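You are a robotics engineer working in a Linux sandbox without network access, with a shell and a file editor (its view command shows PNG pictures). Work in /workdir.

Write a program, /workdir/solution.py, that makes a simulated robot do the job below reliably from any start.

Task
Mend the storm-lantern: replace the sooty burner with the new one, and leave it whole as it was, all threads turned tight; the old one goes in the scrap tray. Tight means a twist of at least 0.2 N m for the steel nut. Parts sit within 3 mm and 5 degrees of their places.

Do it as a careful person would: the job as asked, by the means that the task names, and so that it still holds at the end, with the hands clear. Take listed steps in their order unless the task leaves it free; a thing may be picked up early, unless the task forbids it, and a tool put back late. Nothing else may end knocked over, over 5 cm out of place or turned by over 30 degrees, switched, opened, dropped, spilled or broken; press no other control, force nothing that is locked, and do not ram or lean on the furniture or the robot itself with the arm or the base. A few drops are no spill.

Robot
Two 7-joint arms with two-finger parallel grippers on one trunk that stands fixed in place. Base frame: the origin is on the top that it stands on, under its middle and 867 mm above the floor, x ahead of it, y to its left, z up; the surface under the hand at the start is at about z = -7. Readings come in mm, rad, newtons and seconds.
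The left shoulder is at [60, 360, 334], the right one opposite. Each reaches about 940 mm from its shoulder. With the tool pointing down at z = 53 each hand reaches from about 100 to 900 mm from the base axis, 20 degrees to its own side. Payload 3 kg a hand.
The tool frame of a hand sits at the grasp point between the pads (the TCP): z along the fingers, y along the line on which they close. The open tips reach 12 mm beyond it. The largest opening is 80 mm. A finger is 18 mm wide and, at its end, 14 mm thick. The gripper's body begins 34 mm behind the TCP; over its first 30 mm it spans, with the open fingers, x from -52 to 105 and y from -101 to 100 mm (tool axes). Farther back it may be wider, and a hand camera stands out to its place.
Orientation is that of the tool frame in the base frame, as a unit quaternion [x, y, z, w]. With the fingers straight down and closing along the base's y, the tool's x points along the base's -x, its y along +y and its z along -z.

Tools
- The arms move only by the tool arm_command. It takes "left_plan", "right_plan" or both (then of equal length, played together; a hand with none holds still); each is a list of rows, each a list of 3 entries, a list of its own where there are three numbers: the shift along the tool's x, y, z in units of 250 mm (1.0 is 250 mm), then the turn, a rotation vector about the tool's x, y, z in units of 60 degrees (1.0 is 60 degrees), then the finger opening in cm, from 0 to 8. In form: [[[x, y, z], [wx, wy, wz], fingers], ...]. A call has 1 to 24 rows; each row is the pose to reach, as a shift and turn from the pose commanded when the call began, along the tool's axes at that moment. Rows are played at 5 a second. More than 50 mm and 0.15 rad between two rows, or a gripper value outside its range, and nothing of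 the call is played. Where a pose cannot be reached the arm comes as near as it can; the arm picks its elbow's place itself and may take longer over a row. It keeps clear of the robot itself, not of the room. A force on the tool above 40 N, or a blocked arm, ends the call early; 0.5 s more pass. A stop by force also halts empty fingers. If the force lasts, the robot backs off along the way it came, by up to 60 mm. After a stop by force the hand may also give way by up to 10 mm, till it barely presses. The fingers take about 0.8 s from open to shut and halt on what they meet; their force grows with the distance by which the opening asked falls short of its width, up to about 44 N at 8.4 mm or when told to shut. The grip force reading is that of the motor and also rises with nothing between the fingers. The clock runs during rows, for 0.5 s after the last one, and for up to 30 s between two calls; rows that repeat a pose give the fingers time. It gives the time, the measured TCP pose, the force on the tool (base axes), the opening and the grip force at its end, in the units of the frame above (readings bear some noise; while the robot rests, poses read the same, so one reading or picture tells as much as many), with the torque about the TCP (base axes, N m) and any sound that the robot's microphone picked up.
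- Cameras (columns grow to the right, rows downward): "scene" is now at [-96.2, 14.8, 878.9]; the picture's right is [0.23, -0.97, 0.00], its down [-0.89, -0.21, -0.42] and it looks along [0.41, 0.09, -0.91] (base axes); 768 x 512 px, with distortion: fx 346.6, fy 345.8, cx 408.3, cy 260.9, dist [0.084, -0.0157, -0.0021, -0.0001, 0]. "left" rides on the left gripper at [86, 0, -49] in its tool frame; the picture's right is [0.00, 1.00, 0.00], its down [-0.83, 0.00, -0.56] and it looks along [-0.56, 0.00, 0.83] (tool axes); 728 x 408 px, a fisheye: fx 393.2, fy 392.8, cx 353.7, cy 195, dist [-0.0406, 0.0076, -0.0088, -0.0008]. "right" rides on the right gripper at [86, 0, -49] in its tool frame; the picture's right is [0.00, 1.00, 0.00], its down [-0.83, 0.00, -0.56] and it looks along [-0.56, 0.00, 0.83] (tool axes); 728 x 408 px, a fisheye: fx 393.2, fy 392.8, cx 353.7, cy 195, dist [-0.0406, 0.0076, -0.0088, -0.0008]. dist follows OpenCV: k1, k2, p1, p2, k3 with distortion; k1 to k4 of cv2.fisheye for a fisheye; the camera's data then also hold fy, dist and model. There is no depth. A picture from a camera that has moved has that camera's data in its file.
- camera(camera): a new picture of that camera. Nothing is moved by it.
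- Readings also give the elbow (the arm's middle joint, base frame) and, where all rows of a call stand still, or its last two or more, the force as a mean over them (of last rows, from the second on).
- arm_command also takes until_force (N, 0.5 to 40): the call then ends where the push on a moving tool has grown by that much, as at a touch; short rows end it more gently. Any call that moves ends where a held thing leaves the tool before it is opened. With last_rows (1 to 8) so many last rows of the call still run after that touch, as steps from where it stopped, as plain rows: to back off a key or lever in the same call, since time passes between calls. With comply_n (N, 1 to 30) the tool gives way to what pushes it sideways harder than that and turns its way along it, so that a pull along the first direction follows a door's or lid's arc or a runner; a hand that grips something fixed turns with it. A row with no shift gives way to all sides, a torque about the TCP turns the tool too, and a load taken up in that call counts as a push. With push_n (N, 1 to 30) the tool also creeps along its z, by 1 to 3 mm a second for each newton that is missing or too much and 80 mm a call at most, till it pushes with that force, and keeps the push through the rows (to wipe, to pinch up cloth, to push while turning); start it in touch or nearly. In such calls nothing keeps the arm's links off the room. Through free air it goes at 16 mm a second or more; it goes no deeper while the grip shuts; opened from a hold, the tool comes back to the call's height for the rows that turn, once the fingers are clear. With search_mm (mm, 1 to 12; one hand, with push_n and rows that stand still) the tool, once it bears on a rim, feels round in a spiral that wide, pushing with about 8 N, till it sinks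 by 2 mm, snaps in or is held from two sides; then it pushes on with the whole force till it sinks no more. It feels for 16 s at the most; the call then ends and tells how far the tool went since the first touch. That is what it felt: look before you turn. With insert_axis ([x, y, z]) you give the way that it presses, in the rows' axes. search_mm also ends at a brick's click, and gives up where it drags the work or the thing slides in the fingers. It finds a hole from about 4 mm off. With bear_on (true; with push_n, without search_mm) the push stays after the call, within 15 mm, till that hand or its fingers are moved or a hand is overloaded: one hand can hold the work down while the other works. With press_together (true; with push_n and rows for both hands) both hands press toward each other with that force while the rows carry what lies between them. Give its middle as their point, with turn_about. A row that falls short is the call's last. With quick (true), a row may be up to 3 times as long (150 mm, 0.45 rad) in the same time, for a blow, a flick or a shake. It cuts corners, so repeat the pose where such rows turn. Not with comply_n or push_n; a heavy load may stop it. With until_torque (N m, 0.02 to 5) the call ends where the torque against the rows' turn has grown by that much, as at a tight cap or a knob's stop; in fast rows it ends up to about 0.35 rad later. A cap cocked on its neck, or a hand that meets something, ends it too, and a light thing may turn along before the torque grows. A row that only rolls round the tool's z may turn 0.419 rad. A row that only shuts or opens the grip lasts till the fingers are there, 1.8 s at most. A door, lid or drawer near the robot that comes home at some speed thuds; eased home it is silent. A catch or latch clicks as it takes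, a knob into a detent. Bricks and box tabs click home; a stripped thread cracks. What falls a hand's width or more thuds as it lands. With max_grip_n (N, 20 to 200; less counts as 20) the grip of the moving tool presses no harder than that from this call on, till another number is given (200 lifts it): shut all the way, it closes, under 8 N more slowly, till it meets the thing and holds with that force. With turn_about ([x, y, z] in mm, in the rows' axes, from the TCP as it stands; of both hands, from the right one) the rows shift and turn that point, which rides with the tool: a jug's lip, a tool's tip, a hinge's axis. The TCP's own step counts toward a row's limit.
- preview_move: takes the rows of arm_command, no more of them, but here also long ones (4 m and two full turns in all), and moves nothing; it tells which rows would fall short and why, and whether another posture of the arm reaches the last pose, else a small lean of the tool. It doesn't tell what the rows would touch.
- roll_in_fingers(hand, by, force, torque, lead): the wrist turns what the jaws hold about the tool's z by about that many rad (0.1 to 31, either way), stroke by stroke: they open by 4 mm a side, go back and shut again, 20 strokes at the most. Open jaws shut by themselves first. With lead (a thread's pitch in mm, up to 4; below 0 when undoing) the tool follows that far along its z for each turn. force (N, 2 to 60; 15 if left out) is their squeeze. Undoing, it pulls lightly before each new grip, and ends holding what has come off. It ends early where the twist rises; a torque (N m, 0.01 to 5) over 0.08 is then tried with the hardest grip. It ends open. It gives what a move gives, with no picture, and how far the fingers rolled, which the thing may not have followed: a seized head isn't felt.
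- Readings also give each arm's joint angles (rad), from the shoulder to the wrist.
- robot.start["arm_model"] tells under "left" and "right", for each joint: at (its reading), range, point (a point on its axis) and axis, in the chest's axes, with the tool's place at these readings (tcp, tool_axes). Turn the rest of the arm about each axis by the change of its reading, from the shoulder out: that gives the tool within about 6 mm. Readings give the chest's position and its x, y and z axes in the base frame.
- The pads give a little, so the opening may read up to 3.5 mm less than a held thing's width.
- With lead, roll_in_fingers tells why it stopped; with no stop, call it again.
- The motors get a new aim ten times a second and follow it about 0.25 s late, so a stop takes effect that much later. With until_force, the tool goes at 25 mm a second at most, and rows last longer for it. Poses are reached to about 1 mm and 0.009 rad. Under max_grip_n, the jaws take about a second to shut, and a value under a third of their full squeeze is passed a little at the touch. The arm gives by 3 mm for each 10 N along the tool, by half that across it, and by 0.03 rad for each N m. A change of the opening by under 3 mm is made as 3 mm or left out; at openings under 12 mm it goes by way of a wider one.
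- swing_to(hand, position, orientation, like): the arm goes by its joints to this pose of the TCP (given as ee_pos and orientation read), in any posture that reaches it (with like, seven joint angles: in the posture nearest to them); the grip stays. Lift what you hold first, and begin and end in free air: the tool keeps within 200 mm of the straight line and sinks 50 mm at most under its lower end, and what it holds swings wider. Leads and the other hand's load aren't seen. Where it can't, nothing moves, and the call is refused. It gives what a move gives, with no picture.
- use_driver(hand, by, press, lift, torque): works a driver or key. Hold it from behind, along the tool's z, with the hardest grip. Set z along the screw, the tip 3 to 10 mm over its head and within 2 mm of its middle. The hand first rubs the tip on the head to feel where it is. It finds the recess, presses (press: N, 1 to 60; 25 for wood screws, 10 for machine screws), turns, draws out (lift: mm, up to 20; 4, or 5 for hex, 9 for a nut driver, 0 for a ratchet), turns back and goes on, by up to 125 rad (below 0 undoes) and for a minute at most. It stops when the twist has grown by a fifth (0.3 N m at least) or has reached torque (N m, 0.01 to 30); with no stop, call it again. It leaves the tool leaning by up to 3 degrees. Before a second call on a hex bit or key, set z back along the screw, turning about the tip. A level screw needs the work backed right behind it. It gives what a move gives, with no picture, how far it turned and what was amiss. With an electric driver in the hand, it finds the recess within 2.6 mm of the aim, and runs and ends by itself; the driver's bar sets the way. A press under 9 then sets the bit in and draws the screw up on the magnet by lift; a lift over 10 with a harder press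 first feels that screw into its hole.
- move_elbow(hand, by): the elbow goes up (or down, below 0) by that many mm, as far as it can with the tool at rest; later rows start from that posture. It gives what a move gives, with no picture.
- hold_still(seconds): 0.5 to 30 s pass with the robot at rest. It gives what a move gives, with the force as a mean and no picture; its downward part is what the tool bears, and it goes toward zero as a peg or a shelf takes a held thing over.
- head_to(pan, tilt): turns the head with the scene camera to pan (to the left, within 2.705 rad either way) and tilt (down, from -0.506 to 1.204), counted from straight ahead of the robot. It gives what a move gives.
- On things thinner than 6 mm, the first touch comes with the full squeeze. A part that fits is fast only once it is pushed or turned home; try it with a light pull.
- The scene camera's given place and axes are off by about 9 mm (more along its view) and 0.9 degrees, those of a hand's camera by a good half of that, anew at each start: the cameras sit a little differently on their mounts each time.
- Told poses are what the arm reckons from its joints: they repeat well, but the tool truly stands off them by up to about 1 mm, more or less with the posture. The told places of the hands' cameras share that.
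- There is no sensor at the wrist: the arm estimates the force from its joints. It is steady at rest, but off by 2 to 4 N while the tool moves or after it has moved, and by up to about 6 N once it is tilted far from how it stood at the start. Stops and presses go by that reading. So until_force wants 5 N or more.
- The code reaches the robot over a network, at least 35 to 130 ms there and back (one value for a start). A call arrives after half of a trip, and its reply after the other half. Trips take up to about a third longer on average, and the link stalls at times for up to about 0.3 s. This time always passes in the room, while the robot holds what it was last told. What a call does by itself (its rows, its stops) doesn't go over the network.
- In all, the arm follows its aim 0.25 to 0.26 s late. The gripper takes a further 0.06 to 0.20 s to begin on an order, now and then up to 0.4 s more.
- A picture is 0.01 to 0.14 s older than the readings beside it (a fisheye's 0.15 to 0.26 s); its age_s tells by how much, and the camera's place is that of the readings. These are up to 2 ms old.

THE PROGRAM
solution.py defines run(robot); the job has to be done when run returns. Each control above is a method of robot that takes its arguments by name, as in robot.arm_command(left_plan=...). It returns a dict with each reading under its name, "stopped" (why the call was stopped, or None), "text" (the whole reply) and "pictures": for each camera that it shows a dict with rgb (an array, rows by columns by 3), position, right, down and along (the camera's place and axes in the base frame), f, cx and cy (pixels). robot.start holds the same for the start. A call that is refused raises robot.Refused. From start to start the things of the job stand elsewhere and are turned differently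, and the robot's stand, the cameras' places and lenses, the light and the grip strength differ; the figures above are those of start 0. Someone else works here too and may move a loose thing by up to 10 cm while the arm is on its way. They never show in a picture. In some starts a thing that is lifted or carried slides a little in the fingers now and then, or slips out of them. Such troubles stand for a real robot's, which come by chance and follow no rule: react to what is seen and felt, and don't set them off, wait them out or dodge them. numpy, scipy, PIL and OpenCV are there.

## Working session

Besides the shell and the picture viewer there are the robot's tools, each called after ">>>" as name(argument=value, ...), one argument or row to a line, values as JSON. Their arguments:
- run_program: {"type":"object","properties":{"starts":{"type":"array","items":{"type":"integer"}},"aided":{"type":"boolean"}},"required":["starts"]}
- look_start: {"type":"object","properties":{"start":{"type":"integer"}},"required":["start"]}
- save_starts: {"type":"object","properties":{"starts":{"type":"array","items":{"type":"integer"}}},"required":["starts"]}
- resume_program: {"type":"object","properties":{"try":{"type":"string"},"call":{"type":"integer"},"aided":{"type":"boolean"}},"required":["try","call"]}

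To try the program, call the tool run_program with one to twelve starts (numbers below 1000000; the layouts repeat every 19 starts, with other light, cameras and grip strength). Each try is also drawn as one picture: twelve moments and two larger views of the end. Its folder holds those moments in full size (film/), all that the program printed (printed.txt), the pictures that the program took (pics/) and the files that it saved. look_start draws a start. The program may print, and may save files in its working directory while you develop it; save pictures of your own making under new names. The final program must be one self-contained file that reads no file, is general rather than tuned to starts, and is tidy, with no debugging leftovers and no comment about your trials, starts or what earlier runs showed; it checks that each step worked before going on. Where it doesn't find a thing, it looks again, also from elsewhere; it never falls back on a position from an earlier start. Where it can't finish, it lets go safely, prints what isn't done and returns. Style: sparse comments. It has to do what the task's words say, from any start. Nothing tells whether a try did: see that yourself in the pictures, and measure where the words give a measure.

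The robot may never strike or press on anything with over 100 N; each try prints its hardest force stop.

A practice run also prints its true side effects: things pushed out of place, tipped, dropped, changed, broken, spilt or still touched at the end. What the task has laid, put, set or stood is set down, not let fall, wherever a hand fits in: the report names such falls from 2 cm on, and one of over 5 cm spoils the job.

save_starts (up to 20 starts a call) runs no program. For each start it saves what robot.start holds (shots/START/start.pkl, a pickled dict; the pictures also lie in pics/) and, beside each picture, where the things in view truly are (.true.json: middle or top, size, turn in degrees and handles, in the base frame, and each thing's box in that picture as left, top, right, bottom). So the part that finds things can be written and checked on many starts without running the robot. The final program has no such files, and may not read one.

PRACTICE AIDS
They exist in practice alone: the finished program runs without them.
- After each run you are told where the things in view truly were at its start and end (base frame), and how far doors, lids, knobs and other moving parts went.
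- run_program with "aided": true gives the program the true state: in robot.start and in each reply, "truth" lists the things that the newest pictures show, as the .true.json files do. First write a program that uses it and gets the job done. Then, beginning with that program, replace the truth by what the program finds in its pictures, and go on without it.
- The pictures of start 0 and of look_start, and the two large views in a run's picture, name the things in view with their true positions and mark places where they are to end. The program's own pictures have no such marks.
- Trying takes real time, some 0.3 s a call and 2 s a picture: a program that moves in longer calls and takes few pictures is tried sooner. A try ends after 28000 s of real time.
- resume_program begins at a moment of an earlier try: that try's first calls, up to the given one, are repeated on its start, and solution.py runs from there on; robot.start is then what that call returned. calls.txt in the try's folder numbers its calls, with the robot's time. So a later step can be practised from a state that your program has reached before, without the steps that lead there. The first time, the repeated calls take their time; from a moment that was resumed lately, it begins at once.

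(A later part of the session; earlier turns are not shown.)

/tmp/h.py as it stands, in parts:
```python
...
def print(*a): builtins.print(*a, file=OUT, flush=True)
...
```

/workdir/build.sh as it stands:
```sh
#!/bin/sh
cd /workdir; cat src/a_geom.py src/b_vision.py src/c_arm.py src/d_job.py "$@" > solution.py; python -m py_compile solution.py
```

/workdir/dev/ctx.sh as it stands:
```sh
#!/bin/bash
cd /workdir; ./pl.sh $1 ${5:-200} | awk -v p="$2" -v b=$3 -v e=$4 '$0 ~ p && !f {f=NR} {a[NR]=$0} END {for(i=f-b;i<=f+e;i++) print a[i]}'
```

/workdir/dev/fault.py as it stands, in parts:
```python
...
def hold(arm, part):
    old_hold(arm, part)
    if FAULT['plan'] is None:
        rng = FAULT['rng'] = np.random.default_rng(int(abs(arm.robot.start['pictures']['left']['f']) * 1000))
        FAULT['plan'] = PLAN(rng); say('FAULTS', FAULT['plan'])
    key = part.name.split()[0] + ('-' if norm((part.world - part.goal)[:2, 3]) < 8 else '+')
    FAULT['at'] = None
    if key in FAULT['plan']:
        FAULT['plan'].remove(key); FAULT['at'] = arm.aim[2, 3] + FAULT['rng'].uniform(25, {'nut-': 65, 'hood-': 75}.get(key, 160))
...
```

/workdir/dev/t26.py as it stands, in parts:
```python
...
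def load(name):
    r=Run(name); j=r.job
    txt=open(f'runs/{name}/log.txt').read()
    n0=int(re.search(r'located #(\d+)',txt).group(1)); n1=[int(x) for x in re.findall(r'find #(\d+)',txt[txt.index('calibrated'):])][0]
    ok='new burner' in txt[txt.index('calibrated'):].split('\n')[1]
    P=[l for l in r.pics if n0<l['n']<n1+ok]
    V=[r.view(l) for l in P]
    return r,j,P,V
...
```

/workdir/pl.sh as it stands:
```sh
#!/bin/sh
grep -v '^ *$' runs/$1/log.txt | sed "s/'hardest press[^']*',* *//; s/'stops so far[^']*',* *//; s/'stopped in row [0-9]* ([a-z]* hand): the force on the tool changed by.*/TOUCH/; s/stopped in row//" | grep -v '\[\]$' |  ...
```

```bash
cd /workdir && sed -n 1,380p src/d_job.py
```

```text
# ---------------------------------------------------------------- handling

SURE = 0.36  # the share of its outline that a thing has to show
FARTHEST = 460  # the wrists stay this side of the back of the table, which the looks do not chart
TRIES = 20


class Handler:
    """Finds things, takes parts and puts them down."""

    def __init__(self, robot, things):
        self.arms, self.things, self.bench = [Arm(robot, 'left'), Arm(robot, 'right')], things, Bench()
        self.active, self.booked, self.detours, self.misfit = self.arms[0], [], [], 0

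    @property
    def scene(self):
        return [thing for thing in self.things if not thing.lost and not getattr(thing.base, 'lost', False)]

    def others(self, thing):
        return [other for other in self.things if other.base is thing or other in self.scene and other is not thing]

    def obstacles(self, *but):
        """Points on the robot and on things; as hands come from above, the space under a thing counts too."""
        clouds = [thing.points for thing in self.scene if thing not in but and thing.base not in self.arms]
        return np.concatenate([TRUNK] + [points[::1 + 2 * bool(drop)] - UP * drop for points in clouds
                                         for drop in np.arange(0, max(points[:, 2].min() - 30, 1), 40)])

    def effort(self, arm, pose):
        if pose[2, 2] > STEEP or pose[0, 3] - 150 * pose[0, 2] > FARTHEST:
            return np.inf
        if any(max(apart(pose, other)) < 25 for other in arm.refused):
            return np.inf
        return arm.strain(pose) + (arm is not self.active)

    def crowding(self, arm, pose, gap, points):
        corners = carry(pose, np.r_[CORNERS, list(product((-9.5, 9.5), (-gap / 2 - 20, gap / 2 + 20), (10.5,)))])
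        gaps = np.r_[hand_gaps(pose, gap, points), (corners[:, 2] - self.bench.level(corners[:, :2])).min()]
        if gaps.min() < 1.2:
            return np.inf
        links = arm.link_gap(pose, points[len(TRUNK):])
        clutter = min(*hand_gaps(pose, gap, self.bench.clutter), arm.link_gap(pose, self.bench.clutter))
        if links < -12 or clutter < 3 and self.bench.overhang(pose[:2, 3]) > 150:
            return np.inf
        return (4 / gaps).sum() + 20 * np.exp(-links / 9) + 18 * np.exp(-clutter / 22) + 35 * (clutter < 3)

    def choose(self, options, gap, points):
        """Of options (extra cost, arm, hand pose), the one of least cost in all, with that cost."""
        best = np.inf, None, None
        rated = [(extra + self.effort(arm, pose), arm, pose) for extra, arm, pose in options if extra < np.inf]
        for cost, arm, pose in sorted(rated, key=FIRST):
            if cost >= best[0]:
                break
            cost += self.crowding(arm, pose, gap, points)
            if cost < best[0]:
                best = cost, arm, pose
        return best

    def travel(self, arm, goal, target=None):
        """With the other arm parked, go to the goal; a target is where the hand is to go from there."""
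        self.active, arm.target = arm, goal if target is None else target
        for other in self.arms:
            if other is not arm:
                self.park(other)
        far = self.cross(arm, goal)
        if not arm.straighten(.35 if far else .9):
            arm.refused.append(arm.target)
            self.park(arm)
            raise Setback('the arm would have to twist')
        if far and not arm.can_reach(goal, arm.target):
            arm.refuse('the arm cannot get there')
        if max(apart(arm.aim, goal)) > 2:
            arm.move(goal, step=30 if hand_gaps(goal, arm.gap, self.bench.clutter).min() > 8 else 8)

    def park(self, arm):
        if not arm.parked:
            self.cross(arm, arm.rest)
            arm.tuck()

    def cross(self, arm, goal):
        """Go up and over to above the goal, no higher than things demand; tell whether that was far."""
        things, blocks = self.obstacles(), laden(carry(arm.load.pose, arm.load.cloud)) if arm.load else HAND
        points, parked, arm.parked = np.r_[things, self.bench.clutter], arm.parked, False
        way = max(apart(raised(arm.aim, (goal - arm.aim)[2, 3]), goal))
        if way < 4:
            return False
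        least = 240 if len(self.scene) < len(self.things) else 170 if way > 60 else -np.inf
        z = max(min(arm.aim[2, 3], goal[2, 3]), least + (arm.load.height if arm.load else 0))
        while True:
            up, over = (raised(pose, max(z - pose[2, 3], 0)) for pose in (arm.aim, goal))
            if z > 380 or all(hand_gaps(pose, arm.gap, points, blocks).min() > 14
                              and arm.link_gap(pose, things[len(TRUNK):]) > 25 for pose in arm.path(up, over, step=20)):
                break
            z += 20
        for pose in (up, over):
            if max(apart(arm.aim, pose)) > 2:
                arm.move(pose, step=30 if arm.load else 45)
            if pose is up and way > 60 and not parked:
                arm.straighten(.9)
        return way > 20

    def survey(self, shift=0):
        views = []
        for arm in sorted(self.arms, key=lambda arm: arm is not self.active):
            for y in () if arm.load else (160, 480) if arm is self.active else (480, 160):
                self.travel(arm, hand_pose((344 + 50 * abs(shift), y * arm.sign + 70 * shift, 390), 25 * shift, 30))
                views.append(arm.snap())
        return views

    def look_at(self, thing, views=()):
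        """Close pictures of where the thing is thought to be: these and, if it can be had, one from elsewhere."""
        target, others = np.r_[thing.centre[:2], thing.points[:, 2].max()], self.others(thing)
        hidden = partial(masked, thing.points[::12], bodies=[other for other in others if other.base is not thing])
        options = []
        for arm, yaw, pitch, distance in product(self.arms, range(0, 360, 20), (-20, 0, 25, 50), (130, 185, 240)):
            pose = backed(hand_pose(target, yaw, pitch), distance)
            if not arm.load and self.effort(arm, pose) < CRAMPED:
                eye = (pose @ arm.camera.pose)[:3, 3]
                stale = any(unit(eye - target) @ unit(view.pose[:3, 3] - target) > .85 for view in views)
                options.append((distance / 30 + 15 * hidden(eye).mean() + 12 * stale, arm, pose))
        _, arm, pose = self.choose(options, 80, self.obstacles(thing))
        if arm is None:
            return list(views)
        arm.gap = 80
        self.travel(arm, pose)
        return [*views, arm.snap()]

    def confirm(self, thing, dismissed, enough):
        """Tell whether a close look finds the thing, or a second one where the first leaves a doubt."""
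        views, score = [], SURE
        for _ in range(2):
            if SURE / 2 < score <= enough:
                views = self.look_at(thing, views)
                score = find(views, thing, self.others(thing), self.bench, dismissed) if views else 0
        return score > enough

    def locate(self, thing, views=None):
        """Look for a thing where it was last, then all over the table; only a close look settles it."""
        thing.lost = True
        for shift in (0, 1, -1):
            dismissed = [thing.bulk] if thing.fumbles == 5 and not shift else []
            for _ in range(4):
                if thing.pose is not None:
                    place, seen = thing.bulk, self.confirm(thing, dismissed, SURE + .07 * (not shift))
                    if seen and norm(thing.bulk - place) < 60:
                        thing.lost = False
                        if isinstance(thing, Part) and thing.seated:
                            thing.attach(thing.home)
                        return
                    dismissed.append(place)
                    if seen:
                        continue
                views = views or self.survey(shift)
                if not find(views, thing, self.others(thing), self.bench, dismissed):
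                    break
            views = None
        raise Failure(f'the {thing.name} was not found')

    def watch(self, arm, thing):
        """Bring what the hand holds, a thing and what it stands on up to date with a new picture."""
        views = [arm.snap()]
        if arm.load and not arm.load.lost:
            self.follow_load(views, arm.load)
        if thing.base is None:
            self.follow(views, thing)
        elif thing is not arm.load:
            self.follow(views, thing.base)
            if not isinstance(thing, Nut):
                thing.pose = frame((*thing.pose[:2, 3], thing.seat[2, 3]))
            if track(views, thing, thing.spread(1, 2 if isinstance(thing, Nut) else .1), self.scene) < SURE / 2:
                self.lose(thing)
                raise Setback(f'the {thing.name} is not in its place')

    @staticmethod
    def lose(part):
        part.attach(None)
        part.lost = True

    def follow(self, views, thing):
        if in_sight(views, thing, self.scene) < 40:
            return
        before, rise = thing.pose, 2
        if thing.solids is TANK and abs(self.bench.top - before[2, 3]) < 5:
            thing.pose, rise = raised(before, self.bench.top - before[2, 3]), .1
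        score = track(views, thing, thing.spread(3, rise), self.scene)
        if isinstance(thing, Nut):
            this_side_up = thing.pose
            thing.upend()
            if track(views, thing, thing.spread(3, rise), self.scene) < score + .05:
                thing.pose = this_side_up
        if score < SURE:
            thing.lost, thing.pose = True, before
            if find(views, thing, self.others(thing), self.bench) < SURE:
                thing.pose = before
            raise Setback(f'the {thing.name} is not where it was')
        if max(apart(before, thing.pose)) > 8:
            raise Setback(f'the {thing.name} has moved')

    def follow_load(self, views, part):
        """A held part may slide down, or swivel between the pads."""
        held, down = part.pose, -part.base.world[2, :3] * (1, 0, 1)
        best = SURE / 2, held
        for angle in sorted(range(-90, 91, 15), key=abs):
            for slide, swivel in product((0, 4, 8), (6,) if angle else (.3, 6)):
                part.pose = frame(down * slide, (0, angle, 0)) @ held
                spread = 4, .1, 2 if part.paint == 'glass' else 4, .3, swivel, .3 if part.round else 4
                score = track(views, part, spread, self.scene) * min(in_sight(views, part, self.scene) / 90, 1)
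                doubt = (slide + swivel) / 150 + (apart(held, part.pose)[1] > 8) / 12
                best = max(best, (score - doubt, part.pose), key=FIRST)
            if best[0] > SURE:
                break
        part.pose = best[1]
        if apart(held, part.pose)[1] > 8:
            raise Setback(f'the {part.name} has turned in the fingers')

    def grasps(self, part, pose, gone=()):
        """For each arm and way of holding the part at that pose: the least cost and the hand's pose."""
        points, found = np.r_[self.obstacles(part, *gone), carry(pose, part.cloud)], {}
        for (bend, side, hands), arm in product(part.holds(pose, 6), self.arms):
            cost, _, hand = self.choose([(0, arm, hand) for hand in hands], part.gap, points)
            if hand is not None:
                found[arm, bend, side] = cost, hand
        return found

    def tilt_cost(self, tilt):
        return (1.5 + len(self.detours)) * abs(tilt)

    def best_grasp(self, part, onward):
        """One of the onward grasps if that is handy, else one from which the part can be set down better."""
        options = [(np.inf, None, None)]
        detour = 20 + 8 * len(self.detours) + min((cost for cost, _ in onward.values()), default=0)
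        for key, (cost, hand) in self.grasps(part, part.world).items():
            if key in onward:
                options.append((cost + onward[key][0], key, hand))
            options.append((cost + detour + self.tilt_cost(part.least_tilt(inv(part.world) @ hand)), key, hand))
        return min(options, key=FIRST)[1:]

    def take(self, part, onward=None):
        self.unload()
        part.fumbles += 1
        if part.fumbles > 2 and part.fumbles % 2 and part.width < 40:
            arm = self.fish(part)
        else:
            key, hand = self.best_grasp(part, onward or {})
            if not key:
                if part.paint == 'glass' and part.tilt > 45:  # the two ends of the glass are alike
                    part.upend()
                self.make_way(part)
                part.lost = part.base is None and part.fumbles == 2
                self.stuck(f'no hand can get at the {part.name}')
            arm = key[0]
            self.close_in(arm, part, hand)
        arm.grip(part)
        self.lift(arm, part)
        part.fumbles = 0

    def fish(self, part):
        """Bring the fingers round the bulk of a small part, however it lies; it counts as lost till it is put down."""
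        place, gap = part.bulk, part.gap + 8
        hands = [hand_pose(place, yaw, pitch) for yaw in range(0, 360, 10) for pitch in range(-20, 51, 10)]
        options = [(2 * rise + 6 * abs(hand[:3, 1] @ part.world[:3, 2]), arm, raised(hand, rise))
                   for arm, hand, rise in product(self.arms, hands, range(1, 16, 3))]
        _, arm, hand = self.choose(options, gap, self.obstacles(part))
        self.lose(part)
        if arm is None:
            self.stuck(f'no hand can get at the {part.name}')
        arm.gap = gap
        self.travel(arm, backed(hand, 45), hand)
        arm.creep(hand)
        arm.refused.append(hand)
        part.pose = frame(place - UP * part.radius) @ part.resting(90, bearing(hand[:3, 1]) + 90)
        return arm

    def unload(self):
        for arm in self.arms:
            if arm.load:
                self.set_aside(arm.load)

    def make_way(self, part):
        """Move a bigger part that keeps the hands from this one."""
        near = [other for other in self.others(part) if isinstance(other, Part) and other.base is None
                and other.width > part.width and norm((other.bulk - part.bulk)[:2]) < 130]
        grasps = self.grasps(part, part.world, near)
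        if len(grasps) > len(self.grasps(part, part.world)):
            self.book(part, part.world, grasps)
            self.take(min(near, key=lambda other: norm(other.bulk - part.bulk) - other.width))
            self.unload()

    def stuck(self, trouble):
        """With no way left, those that were given up get another chance."""
        for arm in self.arms:
            arm.refused.clear()
        raise Setback(trouble)

    def close_in(self, arm, part, hand):
        """Bring the open fingers round the part, looking from above what it stands on and from close by."""
        grasp, arm.gap = inv(part.world) @ hand, part.gap
        above = part.base.top - carry(part.pose, UP * part.height)[2] if part.base else 0
        for rise in (above + 5, 0) if above > 10 else (0,):
            self.travel(arm, raised(backed(part.world @ grasp, 36), rise), part.world @ grasp)
            self.watch(arm, part)
        arm.settle(backed(part.world @ grasp, 22))
        arm.creep(part.world @ grasp)

    def lift(self, arm, part):
        """Draw the gripped part up, and see that what it sat on stays behind."""
        home, start = part.base, arm.aim
        arm.hold(part)
        arm.move(raised(start, part.depth + 4) if home else raised(backed(start, 24), 8), step=4 if home else 8)
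        views = [arm.snap()] if home else []
        if in_sight(views, home, self.scene) > 40 and track(views, home, home.spread(3, .1), self.scene) < SURE:
            arm.move(start, step=4)
            self.release(arm, home)
            raise Setback(f'the {part.name} did not come free')

    def spare_places(self, part, tilt):
        """Poses for the part on free wood on or near the board, with their costs."""
        room = self.bench.room(self.others(part))
        spots, space = GRID[::5, ::5].reshape(-1, 2), room[::5, ::5].ravel()
        edge, foot = self.bench.overhang(spots), max(part.width, part.top * bool(tilt)) / 2
        costs = (norm(spots - part.centre[:2], axis=1) / 120 + (edge.clip(0) / 50) ** 1.5
                 + (25 + .7 * part.top + part.radius - space).clip(0) / 15)
        free = (spots[:, 0] > 170 + np.abs(spots[:, 1]).clip(0, 360) / 3) & (np.minimum(space, np.abs(edge)) > foot + 9)
        rests = [part.resting(tilt, yaw) for yaw in range(0, 360, 30)]
        for k, rest in product(np.flatnonzero(free)[costs[free].argsort()[:180]], rests):
            pose = frame((*spots[k], self.bench.level(spots[k]))) @ rest
            if sample(room, cells(carry(pose, part.cloud))[None]).min() > 10:
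                yield costs[k] + apart(pose, part.world)[1] / 400, pose

    def retakes(self, part, tilt, takers):
        """Costs, arms and grasps for taking the part again from that tilt; a lying one so that it can be stood up."""
        rest = part.resting(tilt, 0)
        grasps = [inv(rest) @ hand for bend, _, hands in part.holds(rest, 45) for hand in hands
                  if (tilt or not bend) and carry(hand, CORNERS)[:, 2].min() > 1.2]
        tilts = [part.least_tilt(grasp) for grasp in grasps]
        return [(2 * (then - min(tilts)) + (0 if tilt else takers.get(arm, np.inf)), arm, grasp)
                for (then, grasp), arm in product(zip(tilts, grasps), self.arms) if then < max(abs(tilt), 1)]

    def book(self, part, pose, grasps):
        """Keep other parts away from the room that this one and its best grasp need at that pose."""
        for _, hand in sorted(grasps.values(), key=FIRST)[:1]:
            self.booked.append((part, hand, laden(carry(inv(hand) @ pose, part.cloud))))

    def best_place(self, part, arm, grasp, takers):
        """The best place for a part that is held like that and is to be taken again: cost, pose, hand's pose."""
        points, best = self.obstacles(part), (np.inf, None, None)
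        for tilt, leaving in part.set_downs(grasp):
            if self.tilt_cost(tilt) > best[0]:
                break
            retakes = self.retakes(part, tilt, takers)
            for cost, pose in self.spare_places(part, tilt):
                cost += self.tilt_cost(tilt) + 40 * sum(max(apart(pose, used)) < 35 for used in self.detours)
                if cost < best[0]:
                    cost += self.choose([(0, arm, pose @ leaving)], part.gap, points)[0]
                if cost < best[0]:
                    cost += sum(60 / (1 + hand_gaps(hand, other.gap, carry(pose, part.cloud), blocks).min())
                                for other, hand, blocks in self.booked if other is not part)
                if cost < best[0]:
                    options = [(extra, taker, pose @ hand) for extra, taker, hand in retakes]
                    cost += min(self.choose(options, part.gap, points)[0], 80 + 3 * abs(tilt)) / 2
                if cost < best[0]:
                    best = cost, pose, pose @ leaving
        return best

    def set_aside(self, part, onward=None):
        """Put the held part where it can be taken again: by the same hand, or by one with an onward grasp."""
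        arm = part.base
        takers = {key[0]: cost for key, (cost, _) in sorted((onward or {}).items(), key=lambda item: -item[1][0])}
        takers = {taker: cost - min(takers.values()) for taker, cost in takers.items()} or {arm: 0}
        _, pose, hand = self.best_place(part, arm, inv(part.pose), takers)
        if pose is None:
            part.pose = arm.grasp  # the table will right a part that has swivelled
            self.stuck(f'there is no room for the {part.name}')
        self.detours.append(pose)
        self.set_down(part, hand, None)

    def set_down(self, part, hand, home):
        """Lower the part till it bears on the table or the tray."""
        arm, place = part.base, inv(world_of(home)) @ hand @ part.pose
        self.travel(arm, raised(hand, 70), hand)
        self.watch(arm, home or part)
```

```bash
cd /workdir && sed -n 381,740p src/d_job.py
```

```text
        hand = world_of(home) @ place @ inv(part.pose)
        arm.move(raised(hand, 24), step=20)
        if not arm.move(raised(hand, -16), step=1.8, until_force=7):
            arm.refuse(f'nothing took the weight of the {part.name}')
        # A touch that comes early by the same height twice in a row is the table's after all.
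        before, self.misfit = self.misfit, arm.world[2, 3] - hand[2, 3]
        if self.misfit > 3 and abs(self.misfit - before) > 2 and not part.lost:
            arm.move(raised(arm.aim, 20), step=10)
            arm.refuse(f'something lies under the {part.name}')
        self.release(arm, None)

    def release(self, arm, home):
        part = arm.load
        arm.let_go(home)
        arm.move(backed(arm.aim, 36), step=15)
        if not part.lost:
            self.watch(arm, part)


# ---------------------------------------------------------------- the job

TIGHT = 0.22  # N m


class Repair(Handler):
    def __init__(self, robot):
        lantern = self.lantern = Thing('lantern', TANK, 160)
        self.tray, self.nuts = Thing('scrap tray', TRAY), [Nut(lantern, x) for x in POSTS]
        self.hood = Part('hood', HOOD, lantern, (0, 0, 151.5), 26, 16.5, 16.5, 65, 80)
        self.chimney = Part('chimney', CHIMNEY, lantern, (0, 0, 49), 9, 101, 95, 55, 80, squeeze=20, tilts=(0, 90))
        self.sooty, self.new = (
            Part(name, burner(paint, wick), lantern, (0, 0, 39), 10, 32, 20, 33, 48, tilts=(0, 51, 90, 121))
            for name, paint, wick in (('sooty burner', 'soot', 'soot'), ('new burner', 'brass', 'white')))
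        fitted = [*self.nuts, self.hood, self.chimney, self.sooty]
        for part in fitted:
            part.pose, part.base, part.lost = raised(part.seat, -THREAD * (part in self.nuts)), self.lantern, False
        super().__init__(robot, [self.lantern, self.tray, self.new, *fitted])
        self.plans = {}

    def steps(self):
        yield 'draw the hands back', self.draw_back
        yield 'find the lantern, the tray and the new burner', self.get_bearings
        yield 'plan where to set things aside', self.allot
        yield 'get the new burner ready', self.prepare
        yield from self.opening()
        yield 'put the sooty burner in the scrap tray', self.scrap
        yield from self.closing()
        for _ in range(2):
            yield 'make sure that the new burner sits in its socket', self.review
        yield 'make sure that the sooty burner is still in the tray', self.scrap

    def opening(self):
        for nut in self.nuts:
            yield 'undo a nut and set it aside', partial(self.unscrew, nut)
        for part in (self.hood, self.chimney):
            yield f'take the {part.name} off', partial(self.remove, part)
        for nut in self.nuts:
            yield 'pick up a nut that has fallen', partial(self.tidy, nut)

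    def closing(self):
        for part in (self.new, self.chimney, self.hood):
            yield f'fit the {part.name}', partial(self.install, part)
        for nut in self.nuts:
            yield 'put a nut on and run it down', partial(self.run_down, nut)
        for nut in self.nuts[::-1]:
            yield 'tighten a nut', partial(self.tighten, nut)

    def attempt(self, step):
        """Repeat a step till it tells that it is done."""
        self.detours.clear()
        for arm in self.arms:
            arm.refused.clear()
        for _ in range(TRIES):
            try:
                for arm in self.arms:
                    arm.recover()
                for thing in self.things:
                    if thing.lost and thing.pose is not None and thing.base not in self.arms:
                        self.locate(thing)
                if step():
                    return
            except (Setback, self.active.robot.Refused) as trouble:
                print(f'Trying again: {trouble}')
        raise Failure('it went wrong too often')

    def draw_back(self):
        for arm in self.arms:
            arm.draw_back()
        return True

    def get_bearings(self):
        views = self.survey()
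        for arm in self.arms:
            seat_camera([view for view in views if view.camera is arm.camera])
        self.locate(self.lantern, views)
        self.calibrate()
        for thing in (self.new, self.tray):
            thing.lost = find(views, thing, self.others(thing), self.bench) == 0
        self.bench.chart(views, self.scene, self.lantern)
        for thing in (self.new, self.tray):
            self.locate(thing, views)
        stand = Thing('burner stand', STAND, tilts=(0,))
        if find(views, stand, self.scene, self.bench) > .3 and self.bench.overhang(stand.bulk[:2]) < 0:
            stand.lost = False
            self.things.append(stand)
            self.bench.chart(views, self.scene, self.lantern)
        return True

    def calibrate(self):
        """Find how the cameras sit on the hands, from looks at the lantern from all round."""
        views, free = [], {self.lantern: (9, 9, 9, .01, .01, 9)}
        for arm in sorted(self.arms, key=lambda arm: arm is not self.active):
            own = list(self.circle(arm, self.lantern.centre))
            views += own
            free[arm.camera] = 4, 4, 4, .6, .6, .6
            for slacks in ((24, 18, 14) + COARSE, COARSE):
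                fit(views, free, self.scene, slacks)
            if len(own) < 2 or match(own, self.lantern, self.scene) < SURE:
                raise Setback('the looks at the lantern do not agree')

    def circle(self, arm, target):
        away, middle = unit((target - arm.shoulder) * (1, 1, 0)), bearing(target - arm.shoulder) - 45 * arm.sign
        for turn, pitch in ((0, 25), (-60, 0), (-120, 0), (60, 0), (120, 0)):
            options = [(abs(slant - pitch) / 5 + abs(out) / 60 + rise / 50, arm,
                        backed(hand_pose(target + out * away, middle + turn, slant), 90 + rise))
                       for slant in (0, 25) for out in (0, 50, -50, 100) for rise in (0, 50)]
            _, _, pose = self.choose(options, 80, self.obstacles())
            if pose is not None:
                with suppress(Setback):
                    self.travel(arm, pose)
                    yield arm.snap()

    def allot(self):
        """Before anything is set aside, book the room that the hands and the hood will need."""
        fitted, hood = [thing for thing in self.things if thing.base is self.lantern], self.hood
        for part, pose in ((self.new, self.new.goal), (self.sooty, raised(self.tray.world, 4))):
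            self.book(part, pose, self.grasps(part, pose, fitted))
        best = np.inf, hood.world
        for (arm, *_), (cost, hand) in sorted(self.grasps(hood, hood.world, fitted).items(), key=lambda item: item[1][0])[:6]:
            extra, pose, _ = self.best_place(hood, arm, inv(hood.world) @ hand, {arm: 0})
            best = min(best, (2 * cost + extra, pose), key=FIRST)
        self.plans[hood] = self.grasps(hood, best[1], fitted)
        self.book(hood, best[1], self.plans[hood])
        return True

    def prepare(self):
        """While the table is still clear, stand the new burner where the hand that will fit it can take it."""
        part = self.new
        onward = self.grasps(part, part.goal, [thing for thing in self.things if thing.base is self.lantern])
        if part.base is None:
            key, hand = self.best_grasp(part, onward)
            if key and (key in onward or not onward or len(self.detours) > 4):
                self.book(part, part.world, {key: (0, hand)})
                return True
            self.take(part, onward)
        self.set_aside(part, onward)

    def remove(self, part):
        """Set a part aside if it is on the lantern, or has fallen on top of it."""
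        under = self.bench.level(part.bulk[:2], self.others(part))
        if part.base is self.lantern or part.base is None and min(under, part.bulk[2]) > self.bench.top + 100:
            self.take(part, self.plans.get(part))
        self.unload()
        return True

    def tidy(self, nut):
        """While the open lantern leaves the hands room, put a fallen nut right side up in a handy place."""
        self.unload()
        if not (nut.lost or nut.dropped or nut.tilt > 25) or nut.fumbles > 3 or len(self.detours) > 5:
            return True
        if not nut.lost:
            self.take(nut)

    def scrap(self):
        part, floor = self.sooty, raised(self.tray.world, 4)
        inside = part.base is None and (np.abs(carry(inv(floor), part.bulk)) < (42, 32, 32)).all()
        if inside and (not part.dropped or part.fumbles > 3):
            return True
        poses = [floor @ part.resting(90, yaw) for yaw in (90, 270) if part.tilt > 25] + [floor]
        onward = {key: grasp for pose in poses for key, grasp in self.grasps(part, pose).items()}
        if part.base not in self.arms:
            self.take(part, onward)
        options = [(abs(tilt) / 5, part.base, floor @ part.resting(tilt, yaw) @ leaving)
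                   for tilt, leaving in part.set_downs(inv(part.pose)) for yaw in range(0, 360, 10)]
        _, _, hand = self.choose(options, part.gap + 4, self.obstacles())
        if hand is None:
            self.set_aside(part, onward)
        else:
            self.set_down(part, hand, self.tray)

    def install(self, part):
        if part.base is self.lantern and not part.dropped:
            return True
        if part.base not in self.arms:
            self.take(part, self.grasps(part, part.goal))
        arm, seat = part.base, part.goal
        options = [(0, arm, turned(seat, spin) @ inv(part.pose)) for spin in range(0, 360, 4 if part.round else 360)]
        _, _, hand = self.choose(options, part.gap, self.obstacles())
        if hand is None or part.lost:
            self.set_aside(part, self.grasps(part, seat))
        else:
            self.insert(part, inv(self.lantern.world) @ hand @ part.pose)

    def insert(self, part, place):
        """Lower the held part into its place, feeling round a little where it lands too high."""
        def hand(x=0, y=0):
            return self.lantern.world @ place @ frame((x, y, 0)) @ inv(part.pose)

        arm = part.base
        for height in (max(part.depth + 45, self.lantern.top + 15 - place[2, 3]), part.depth + 10):
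            self.travel(arm, raised(hand(), height), hand())
            self.watch(arm, self.lantern)
        for offset in ((0, 0), (1.1, 0), (-1.1, 0), (0, 1.1), (0, -1.1), (2.2, 0), (-2.2, 0)):
            home = hand(*offset)
            arm.settle(raised(home, part.depth + 2))
            arm.move(raised(home, 1.5 if part in self.nuts else -1), step=2, until_force=7)
            if arm.world[2, 3] - home[2, 3] < 4.5:
                return self.release(arm, self.lantern)
            arm.move(raised(home, part.depth + 10), step=5)
            self.watch(arm, self.lantern)
        self.set_aside(part)
        raise Setback(f'the {part.name} did not go into its place')

    def stroke(self, nut, short):
        """The longest turn that one grip can give the nut: its angle, the arm, and its clockwise end.
        The fingers have room to open at its ends; all along it if it may be cut short."""
        points, options = self.obstacles(nut), []
        for pitch, arm in product((0, 20, -15, 30), self.arms):
            if pitch and any(option[0] > (60 if short else 170) for option in options):
                break
            middle = bearing(nut.centre - arm.shoulder) - 45 * arm.sign
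            poses = [hand_pose(nut.centre, middle + 4 * k, pitch) for k in range(-37, 38)]
            roomy = [hand_gaps(raised(pose, -3 * short), nut.gap, points).min() > 1.2 for pose in poses]
            free = [self.effort(arm, pose) + self.effort(arm, backed(pose, 36)) < CRAMPED
                    and (wide or not short and hand_gaps(pose, nut.width, points).min() > 1)
                    for pose, wide in zip(poses, roomy)]
            for _, span in groupby(range(len(poses)), free.__getitem__):
                ends = [k for k in span if free[k] and roomy[k]]
                if ends:
                    options.append((4 * (ends[-1] - ends[0]), arm, poses[ends[0]]))
        if short and not any(option[0] > 45 for option in options):
            return self.stroke(nut, False)
        if not any(option[0] > 30 for option in options):
            self.stuck('no hand can turn the nut')
        return max(options, key=lambda option: option[0] * (1.4 if option[1] is self.active else 1))

    def grip_nut(self, nut, sense, squeeze, short=False):
        """Grip the nut afresh for a turn in that sense; give the arm and the angle that it has room for."""
        angle, arm, hand = self.stroke(nut, short)
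        hand = turned(hand, angle * (sense < 0))
        if apart(arm.aim, backed(hand, 36))[0] < 4:
            arm.revolve(arm.polar(hand)[5] - arm.polar(arm.aim)[5])
        self.close_in(arm, nut, hand)
        if not -1 < nut.turns - nut.sunk < 1.8:
            nut.turns = min(nut.sunk + .6, THREAD)
            raise Setback('the nut has not followed its thread')
        arm.grip(nut, squeeze)
        return arm, angle

    @staticmethod
    def turn_nut(arm, nut, angle):
        yaw = arm.polar(arm.world)[5]
        try:
            arm.revolve(angle, angle / 360)
        finally:
            nut.wind((yaw - arm.polar(arm.world)[5]) / 360)

    def leave_nut(self, arm, nut):
        """Open no wider than the hood's cap allows."""
        room = hand_gaps(arm.aim, nut.width, self.obstacles(nut))[0]
        arm.fingers(float(np.clip(nut.width + 2 * room - 3, nut.width + 4, nut.gap)))
        arm.move(backed(arm.aim, 36), step=20 if room > 6 else 4)
        arm.gap = nut.gap

    def unscrew(self, nut):
        while nut.base is self.lantern and not nut.dropped:
            arm, angle = self.grip_nut(nut, 1, 200 if nut.turns > THREAD - .1 else 30)
            self.turn_nut(arm, nut, angle)
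            if nut.turns > -.2:
                self.leave_nut(arm, nut)
            else:
                self.lift(arm, nut)
        return self.remove(nut)

    def run_down(self, nut):
        if nut.base is not self.lantern or nut.dropped:
            nut.turns = 0
            return self.install(nut)
        while nut.turns < THREAD - .15:
            left = 360 * (THREAD - .1 - nut.turns)
            arm, angle = self.grip_nut(nut, -1, 20, short=left < 300)
            if nut.turns < 1.5:
                arm.move(raised(arm.aim, -.6))
            self.turn_nut(arm, nut, -min(angle, left))
            self.leave_nut(arm, nut)
        return True

    def tighten(self, nut):
        """Turn in short steps, pressing the lantern onto the table, till the twist has been felt for a while."""
        arm, angle = self.grip_nut(nut, -1, 200, short=True)
        arm.move(raised(arm.aim, -4))
        idle, stood, felt = arm.twist, self.lantern.pose, 0
        for _ in range(angle // 8):
            arm.revolve(-8, turn=4)
            felt += arm.twist - idle > TIGHT
            track([arm.snap()], self.lantern, self.lantern.spread(3, .1), self.scene)
            dragged = apart(stood, self.lantern.pose)[1] > 4
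            if dragged or felt > 6:
                break
        self.leave_nut(arm, nut)
        self.watch(arm, nut)
        return (dragged or felt > 3) and nut.sunk > THREAD - 1.5

    def review(self):
        """Look at the new burner through the glass; if it has jumped out of its socket, fit it anew."""
        views = []
        for _ in range(3):
            self.new.pose = self.new.seat
            views = self.look_at(self.new, views)
            if not views:
                return True
            self.follow(views[-1:], self.lantern)
            score = track(views[-1:], self.new, self.new.spread(1, 1), self.scene)
            wick = views[-1].project(carry(self.new.world, [[self.new.solids[-1].middle - UP]]))
            if score + sample(likeness(views[-1].tones(), 'steel'), wick).item() / 2 > .42:
                return True
        print('The new burner is out of its socket: opening the lantern again')
        for _, step in self.opening():
            self.attempt(step)
        self.lose(self.new)
        for _, step in self.closing():
            self.attempt(step)
        return True

    def finish(self):
        """Put down whatever is still held and take the hands away."""
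        for _ in range(TRIES):
            with suppress(Setback):
                for arm in self.arms:
                    arm.recover()
                self.unload()
        for arm in 2 * self.arms:
            with suppress(Setback):
                self.park(arm)


def run(robot):
    job = Repair(robot)
    steps = list(job.steps())
    try:
        while steps:
            job.attempt(steps[0][1])
            steps.pop(0)
    except Failure as trouble:
        print(f'Stopped: {trouble}. Not done: ' + '; '.join(name for name, _ in steps))
    job.finish()
```

```bash
cd /workdir && cat > dev/plan2.py <<'E'

def PLAN(rng):
    return ['nut-', 'nut+', str(rng.choice(['new+', 'nut-', 'nut+']))]
E
sed -i "s/int(abs(arm.robot.start\['pictures'\]\['left'\]\['f'\]) \* 1000)/int(arm.robot.start['pictures']['left']['rgb'].sum())/" dev/fault.py && grep -n default_rng dev/fault.py && cat dev/hook.py dev/fault.py dev/plan2.py > /tmp/h.py && ./build.sh /tmp/h.py && dev/ctx.sh 026_start65 'blocked' 8 25 170 | head -60
```

```text
8:        rng = FAULT['rng'] = np.random.default_rng(int(arm.robot.start['pictures']['left']['rgb'].sum()))
 626.8 watch #338 r chimney [240 180 55] err [0. 0.2 0.2] s0.61
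 626.8 DONE #338 remove ['chimney'] real 977
 626.8 DONE #338 tidy ['nut'] real 977
 626.8 DONE #338 tidy ['nut'] real 977
 633.4 watch #342 r lantern [276 38 93] err [-0.1 0.3 -1.] yaw -90 e-0.0 s0.74 | sooty burner [276 38 62] err [-0.2 0.6 -0.7] s0.68 rel [0.3 0.1 71.]
 635.6 watch #344 r lantern [276 38 93] err [0.3 -0. -1.1] yaw -90 e-0.4 s0.74 | sooty burner [276 38 62] err [0.3 0. -0.8] s0.69 rel [0.1 0. 71.]
 642.6 grip #349 r [276.5 37.9 70.8] off [0.2 -0.1 0.6] yaw 125 lean 0 w 32.9 gf 27.4 f [-0.5 -0.8 -0.4] elb 616 sooty burner [276 38 62] err [0.3 0. -0.8]
 658.5 watch #357 r scrap tray [331 -131 11] err [0.2 -0.3 3.2] yaw -83 e-0.0 s0.70 | sooty burner [335 -129 99] err [0.2 -0.1 -0.1] tilt 51/51 s0.66 rel [-0.5 0.1 0.3]
 661.9 #359 right [341.8 -125.7 56.8] f [-0.1, -1.4, 0.9] ['the right wrist leant on something, up to 18 N', ' 4 (right hand): the arm was blocked; the commanded pose is 
Trying again: 4 (right hand): the arm was blocked; the commanded pose is now the measured one
 676.0 watch #365 r scrap tray [331 -131 11] err [-0. -0.4 3.4] yaw -83 e-0.1 s0.72 | sooty burner [334 -128 98] err [-0.5 0.4 -0.5] tilt 51/51 s0.69 rel [-1.5 0.1 0.3]
 682.6 #367 right [337. -122.3 31.9] f [1.7, -1.8, 2.5] [TOUCH
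 685.6 watch #370 r sooty burner [334 -129 25] err [-0.1 -0.1 -0.1] tilt 51/53 s0.73
 685.6 DONE #370 scrap [] real 1055
 696.3 swing r [0.5 -0.5 -1.2 1.9 -0.4 1.4 0.1] [380 -769 450] 
 702.0 swing l [0.1 -0.7 -0.1 2.8 -0.1 1.1 1.] [380 379 319] 
 704.8 find #379 1 s0.64 new burner [436 353 8] err [0.8 -0.6 -1.5] tilt 90/90
 704.8 watch #379 l new burner [436 353 8] err [0.8 -0.6 -1.5] tilt 90/90 s0.64
Trying again: the new burner is not where it was
 713.3 swing l [0.5 -0.5 -1.2 1.9 -0.4 1.5 0.1] [380 770 449] 
 725.0 find #387 1 s0.59 new burner [436 353 8] err [2.5 1.3 -3.4] tilt 90/90
 725.0 located #387 new burner [436 353 8] err [2.5 1.3 -3.4] tilt 90/90 s0.59
 746.0 swing r [0.5 -0.5 -1.2 1.9 -0.4 1.4 0.1] [379 -769 449] 
 752.1 swing l [0.3 -0.6 -0.3 2.5 -0.1 1.2 -0.4] [440 352 380] 
 762.3 watch #398 l new burner [436 353 8] err [0.1 -1.4 -0.8] tilt 90/90 s0.62
 769.0 grip #403 l [439.3 350. 7.3] off [0.6 -0.1 0.1] yaw -30 lean 1 w 32.9 gf 28.5 f [-0.2 0.9 -0.3] elb 594 new burner [436 352 8] err [0.1 -0.4 -0.8] tilt 90/90
 775.4 #405 left [438.4 350.2 160.3] f [0.3, 2.3, 0.1] [' 5 (left hand): the held thing left the tool; the commanded pose is now the measured one']
Trying again: the new burner left the fingers
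 782.0 find #411 1 s0.58 new burner [454 328 8] err [0.3 -0.8 -1.7] tilt 90/90
 794.0 swing l [0.5 -0.5 -1.2 1.9 -0.4 1.4 0.1] [380 770 450] 
 805.7 find #418 1 s0.68 new burner [454 328 8] err [1.6 0. -2.1] tilt 90/90
 805.7 located #418 new burner [454 328 8] err [1.6 0. -2.1] tilt 90/90 s0.68
 818.6 swing r [0.5 -0.5 -1.2 1.9 -0.4 1.4 0.1] [380 -770 449] 
 824.7 swing l [0.3 -0.5 -0.2 2.4 -0.1 1.3 -0.1] [458 327 399] 
```

```bash
cd /workdir && cat dev/t11.py && python dev/t11.py 026_start65 355 368 2>&1 | cut -c1-220; python - <<'E'
import pickle,numpy as np
L=pickle.load(open('runs/026_start65/log.pkl','rb'))
for l in L:
    if l['kind']=='call' and l['n'] in (359,367):
        print(l['rep']['text'][:1500]); 
        print([(x['name'],np.round(x.get('centre',0))) for x in l['rep'].get('truth',[])])
E
grep -l 'leant on' runs/0[12]*/log.txt; grep -h 'leant on' runs/02*/log.txt | cut -c1-160
```

```text
exec(open('dev/rp.py').read())
r=Run(sys.argv[1]); a,b=map(int,sys.argv[2:4])
for l in r.log:
    if l['kind']=='call' and a<=l['n']<=b:
        s=l['side']; rep=l['rep']; row=l['args'][s+'_plan'][-1]
        print(l['n'],np.array(row[0])*250,np.array(row[1])[2:]*60,row[2],'f',rep[s+'_wrist_force'],'t',rep[s+'_ft_torque'],'w',rep[s+'_grip_width'],' '.join('%s%s y%d t%d'%(x['name'][-4:],np.array(x['centre'],int),x['yaw'],x['tilt']) for x in rep['truth'] if x['name'] in('new burner','red lantern tank')))
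355 [-147.4   -0.2  119.2] [0.] 1.9 f [-1.2, -1.1, -0.9] t [0.17, -0.22, 0.14] w 32.9 tank[276  38  93] y-90 t0 rner[380 380  14] y86 t0
356 [-36.8  -0.   29.8] [-0.] 1.9 f [0.1, -0.8, 0.4] t [0.23, -0.08, 0.17] w 32.9 tank[276  38  93] y-90 t0 rner[380 380  14] y86 t0
358 [-35.9   0.   29.7] [-0.1] 1.9 f [0.7, -1.1, 0.1] t [0.18, -0.2, -0.02] w 32.9 tank[276  38  93] y-90 t0 rner[380 380  14] y86 t0
359 [-31.1  -0.   25.2] [-0.] 1.9 f [-0.1, -1.4, 0.9] t [0.46, -0.13, -0.01] w 32.9 tank[276  38  93] y-90 t0 rner[380 380  14] y86 t0
360 [ 216.9    0.6 -177. ] [0.] 1.9 f [-0.8, -1.7, 0.0] t [0.44, -0.16, 0.05] w 32.9 tank[276  38  93] y-90 t0 rner[380 380  14] y86 t0
361 [1.8 5.1 2.2] [-18.8] 1.9 f [-0.1, 0.3, 1.4] t [0.37, -0.13, 0.36] w 32.9 tank[276  38  93] y-90 t0 rner[380 380  14] y86 t0
363 [-144.5   -0.2  116.9] [0.] 1.9 f [0.9, -0.7, 1.5] t [0.37, -0.33, 0.25] w 32.9 tank[276  38  93] y-90 t0 rner[380 380  14] y86 t0
364 [-36.1  -0.   29.2] [-0.] 1.9 f [2.7, -2.3, 1.1] t [0.43, 0.02, 0.08] w 32.9 tank[276  38  93] y-91 t0 rner[380 380  14] y86 t0
366 [-34.4   0.   29. ] [0.] 1.9 f [0.5, -0.9, -0.2] t [0.18, 0.0, 0.29] w 32.9 tank[276  38  93] y-91 t0 rner[380 380  14] y86 t0
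367 [-31.1  -0.   25.2] [-0.] 1.9 f [1.7, -1.8, 2.5] t [0.4, -0.17, 0.2] w 32.9 tank[276  38  93] y-91 t0 rner[380 380  14] y86 t0
368 [-0.  0. -0.] [-0.] 4.8 f [1.7, -1.5, 2.0] t [0.39, -0.16, 0.13] w 47.9 tank[276  38  93] y-91 t0 rner[380 380  14] y86 t0
clock: 661.9
left_ee_pos: [379.9, 769.7, 449.9]
left_orientation: [-0.342, 0.94, 0.001, 0.0]
left_wrist_force: [0.3, 3.2, 0.1]
left_ft_torque: [-0.26, 0.06, -0.05]
left_grip_width: 35.5
left_finger_force: 0.0
left_joint angles: [0.511, -0.476, -1.176, 1.901, -0.443, 1.45, 0.134]
left_elbow: [-5.0, 483.9, 629.0]
right_ee_pos: [341.8, -125.7, 56.8]
right_orientation: [-0.211, 0.878, -0.099, -0.417]
right_wrist_force: [-0.1, -1.4, 0.9]
right_ft_torque: [0.46, -0.13, -0.01]
right_grip_width: 32.9
right_finger_force: 27.7
right_joint angles: [0.679, 0.522, -0.047, 2.176, 0.152, 1.328, 0.051]
right_elbow: [241.1, -218.8, 567.1]
right joints allow a turn about the tool's z of: [2.618, -4.712]
the right wrist leant on something, up to 18 N
chest position: [0.2, 0.0, 333.8]
chest axes: [[1.0, 0.0, 0.0001], [0.0, 1.0, 0.0], [-0.0001, 0.0, 1.0]]
head pan, tilt: [0.07, 1.138]
stops so far: 1
stopped in row 4 (right hand): the arm was blocked; the commanded pose is now the measured one
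[('red lantern tank', array([276.,  38.,  93.])), ('new burner', array([380., 380.,  14.])), ('glass chimney', array([240., 180.,  55.])), ('red lantern hood', array([380., 260.,  13.])), ('steel nut', array([320., 200.,   7.])), ('steel nut', array([ 420., -120.,   -2.])), ('sooty burner', array([ 336., -128.,   50.])), ('scrap', np.int64(0)), ('scrap tray', array([ 331., -131.,   11.])), ('mug', array([ 464., -268.,   37.])), ('wiping cloth', array([ 326., -321.,   -6.])), ('soda bottle', array([561.,  -5.,  91.])), ('lantern work board', array([267., 108.,  -5.])), ('pecan', array([563.,  63.,   1.])), ('pecan', array([557., 118.,   1.])), ('pecan', array([608.,  68.,   1.]))]
clock: 682.6
left_ee_pos: [379.9, 769.7, 449.9]
left_orientation: [-0.342, 0.94, 0.001, 0.0]
left_wrist_force: [0.6, 3.7, -0.1]
left_ft_torque: [-0.29, 0.08, -0.03]
left_grip_width: 35.5
left_finger_force: 0.0
left_joint angles: [0.511, -0.476, -1.176, 1.901, -0.442, 1.45, 0.134]
left_elbow: [-5.0, 483.9, 629.0]
right_ee_pos: [337.0, -122.3, 31.9]
right_orientation: [-0.43, 0.794, -0.203, -0.379]
right_wrist_force: [1.7, -1.8, 2.5]
right_ft_torque: [0.4, -0.17, 0.2]
right_grip_width: 32.9
right_finger_force: 27.5
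right_joint angles: [0.756, 0.581, 0.03, 2.168, -0.18, 1.279, -0.072]
right_elbow: [235.1, -192.1, 553.0]
right joints allow a turn about the tool's z of: [2.793, -4.189]
chest position: [0.2, 0.0, 333.8]
chest axes: [[1.0, 0.0, 0.0], [0.0, 1.0, 0.0], [0.0, 0.0, 1.0]]
head pan, tilt: [0.07, 1.138]
stops so far: 1
stopped in row 19 (right hand): the force on the tool changed by as much as was asked; the commanded pose now lies on the row's line, as far along as the tool got
[('red lantern tank', array([276.,  38.,  93.])), ('new burner', array([380., 380.,  14.])), ('glass chimney', array([240., 180.,  55.])), ('red lantern hood', array([380., 260.,  13.])), ('steel nut', array([320., 200.,   7.])), ('steel nut', array([ 420., -120.,   -2.])), ('sooty burner', array([ 334., -127.,   25.])), ('scrap', np.int64(0)), ('scrap tray', array([ 331., -131.,   11.])), ('mug', array([ 464., -268.,   37.])), ('wiping cloth', array([ 326., -321.,   -6.])), ('lantern work board', array([267., 108.,  -5.])), ('soda bottle', array([560.,  -5.,  91.])), ('pecan', array([563.,  63.,   1.])), ('pecan', array([557., 118.,   1.])), ('pecan', array([608.,  68.,   1.]))]
runs/016_start22/log.txt
runs/016_start36/log.txt
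runs/020_start65/log.txt
runs/023_start53/log.txt
runs/026_start65/log.txt
 190.4    #95 left [170.1 290.7  20.1] f [-2.1, 2.8, -1.3] ['the left forearm leant on something, up to 44 N', 'stopped in row 1 (left hand): the arm was blocke
 200.5    #96 left [169.3 290.3 321.6] f [-1.0, 1.3, -2.4] ['the left forearm leant on something, up to 19 N']
 311.3    #137 right [358.5 -19.3  32.9] f [0.0, 1.0, -0.2] ['the right wrist leant on something, up to 5 N']
 315.1    #138 right [358.9 -19.4   9.5] f [-0.8, 1.2, 0.9] ['the right wrist leant on something, up to 7 N', 'stopped in row 16 (right hand): the force on the 
 661.9    #359 right [ 341.8 -125.7   56.8] f [-0.1, -1.4, 0.9] ['the right wrist leant on something, up to 18 N', 'stopped in row 4 (right hand): the arm was b
```

```bash
cd /workdir && cat dev/rp.py && cat dev/mk.sh && ls dev && grep -n 'find\|located' runs/026_start65/log.txt | head -12 | cut -c1-160
```

```text
import pickle, glob, sys, time
exec(''.join(open('src/'+f).read() for f in ('a_geom.py','b_vision.py','c_arm.py','d_job.py')))
from PIL import Image, ImageDraw
np.set_printoptions(precision=1, suppress=True, linewidth=200)
class Run:
    def __init__(s, name):
        s.log=pickle.load(open(f'runs/{name}/log.pkl','rb')); s.pics=[l for l in s.log if l['kind']=='pic']
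        fs=sorted([f for f in glob.glob(f'runs/{name}/pics/*.png') if '/000_' not in f],key=lambda f:int(f.split('/')[-1].split('_')[0]))
        for l,f in zip(s.pics,fs): l['file']=f
        if len(fs)!=len(s.pics): print('pics',len(fs),len(s.pics))
        class R: start=pickle.load(open('shots/1/start.pkl','rb'))
        s.job=Repair(R); s.by={l['n']:l for l in s.pics}
        for l in s.log:
            if l['kind']=='bench': vars(s.job.bench).update(l)
    def state(s, st):
        j=s.job
        for t,(n,p,b,lost) in zip(j.things,st):
            t.pose,t.lost=p,lost; t.base={None:None,'lantern':j.lantern,'left':j.arms[0],'right':j.arms[1]}[b]
    def view(s, l, when='before', final_cam=False):
        l=s.by[l] if isinstance(l,int) else l
        a=s.job.arms[l['side']=='right']; a.world=l['tool']; a.camera.pose=[p for p in s.pics if p['side']==l['side']][-1]['camera'] if final_cam else l['camera']
        s.state(l.get(when,l['before'])); s.arm=a
        for b in s.job.arms: b.load=next((t for t in s.job.things if t.base is b),None)
        rgb=cv2.imdecode(l['png'],1) if 'png' in l else np.array(Image.open(l['file']).convert('RGB'))
        v=View(dict(l['lens'],rgb=rgb),l['tool'],a.camera,l['opening']); v.l=l; return v
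    def draw(s, v, things=None, rot=True):
        im=v.lens['rgb'].copy()
        for t in things if things is not None else s.job.scene:
            _,uv,nm,pt=outline(v,t,s.job.scene); _,w=nearest_edges(v,uv,nm,pt,1.5)
            for p,x in zip(uv,w): cv2.circle(im,tuple(np.round(p).astype(int)),1,(int(255*(1-x)),int(255*x),0),-1)
        return Image.fromarray(im).rotate(180*rot)
def sheet(ims,cols,sc=1,out='v/a.png'):
    ims=[i.resize((int(i.width*sc),int(i.height*sc)),Image.LANCZOS) for i in ims]; w=max(i.width for i in ims); h=max(i.height for i in ims)
    W=Image.new('RGB',(w*cols,h*((len(ims)+cols-1)//cols)))
    for k,i in enumerate(ims): W.paste(i,((k%cols)*w,(k//cols)*h))
    W.save(out)
def bench_pic(r):
    V=[r.view(l,final_cam=True) for l in r.pics[:4]]; j=r.job
    r.state(next(l for l in r.pics if 'after' in l)['after']); B=j.bench=Bench(); B.chart(V,j.scene,j.lantern); r.B=B
    im=np.nan_to_num(np.dstack([top_view(V,[v.rgb[...,c] for v in V],B.table) for c in range(3)])); im2=im*.6; im2[...,1]+=(B.bare&(np.abs(B.overhang(GRID))>3))*90
    for p in B.clutter[::-1]:
        i,k=((p[:2]-GRID[0,0])/CELL).astype(int); im2[i:i+2,k:k+2]=(p[2]*.65,0,200)
    return Image.fromarray(np.hstack([im[::-1,::-1],im2[::-1,::-1]]).clip(0,255).astype(np.uint8))
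#!/bin/bash
cd /workdir; rm -f /tmp/mock_*; export OMP_NUM_THREADS=1 OPENBLAS_NUM_THREADS=1
printf '%s\n' "$@" | xargs -P2 -I{} sh -c 'FAST=1 python3 dev/mock.py {} > /tmp/mock_{}.txt 2>&1'
for n in "$@"; do tail -n 4 /tmp/mock_$n.txt | sed 's/\[ */[/g; s/  */ /g; s/[lr]+:[a-z ]*\[[-0-9 ]*\] //g' | cut -c1-700; done
bench_0.pkl
bench_1.pkl
bench_10.pkl
bench_11.pkl
bench_12.pkl
bench_15.pkl
bench_16.pkl
bench_17.pkl
bench_2.pkl
bench_3.pkl
bench_4.pkl
bench_5.pkl
bench_6.pkl
bench_7.pkl
bench_8.pkl
bench_9.pkl
col.py
col2.py
ctx.sh
dbg.py
dims.pkl
dims.py
e1.py
e2.py
e3.py
e4.py
e5.py
e6.py
e7.py
e8.py
ed.py
fault.py
fitdims.py
hook.py
lib0.py
lib1.py
mk.sh
mock.py
plan1.py
plan2.py
rp.py
sc.sh
scatter.py
sh.py
sm.sh
smoke.py
src_016
src_019
src_020
src_023
src_024
src_026
t1.py
t10.py
t11.py
t12.py
t13.py
t2.py
t20.py
t21.py
t22.py
t23.py
t24.py
t25.py
t26.py
t27.py
t28.py
t29.py
t3.py
t30.py
t31.py
t32.py
t33.py
t34.py
t35.py
t4.py
t40.py
t41.py
t5.py
t6.py
t7.py
t8.py
t9.py
vis0.py
5:  30.8   find #21 4 s0.62 lantern [276  38  93] err [-0.7 -1.4  0.9] yaw -91 e0.3
7:  51.4   find #27 1 s0.67 lantern [276  38  93] err [ 0.1 -0.2 -0.9] yaw -91 e0.0
8:  51.4  located #27  lantern [276  38  93] err [ 0.1 -0.2 -0.9] yaw -91 e0.0 s0.67
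13: 112.5   find #66 4 s0.71 new burner [171 290  23] err [ 0.4  0.8 -0.2]
14: 112.5   find #66 4 s0.76 scrap tray [ 331 -131   11] err [-0.2 -0.5  1.4] yaw -83 e-0.3
17: 151.5   find #75 1 s0.74 new burner [171 290  23] err [-0.9  1.3 -1.3]
18: 151.5  located #75  new burner [171 290  23] err [-0.9  1.3 -1.3] s0.74
19: 158.4   find #80 1 s0.78 scrap tray [ 331 -131   11] err [ 0.3 -0.3  3.9] yaw -83 e-0.1
20: 158.4  located #80  scrap tray [ 331 -131   11] err [ 0.3 -0.3  3.9] yaw -83 e-0.1 s0.78
21: 158.4   find #80 4 s0.55 burner stand at [277.6 310.7   6.8] y0.0 t0
123: 704.8   find #379 1 s0.64 new burner [436 353   8] err [ 0.8 -0.6 -1.5] tilt 90/90
127: 725.0   find #387 1 s0.59 new burner [436 353   8] err [ 2.5  1.3 -3.4] tilt 90/90
```

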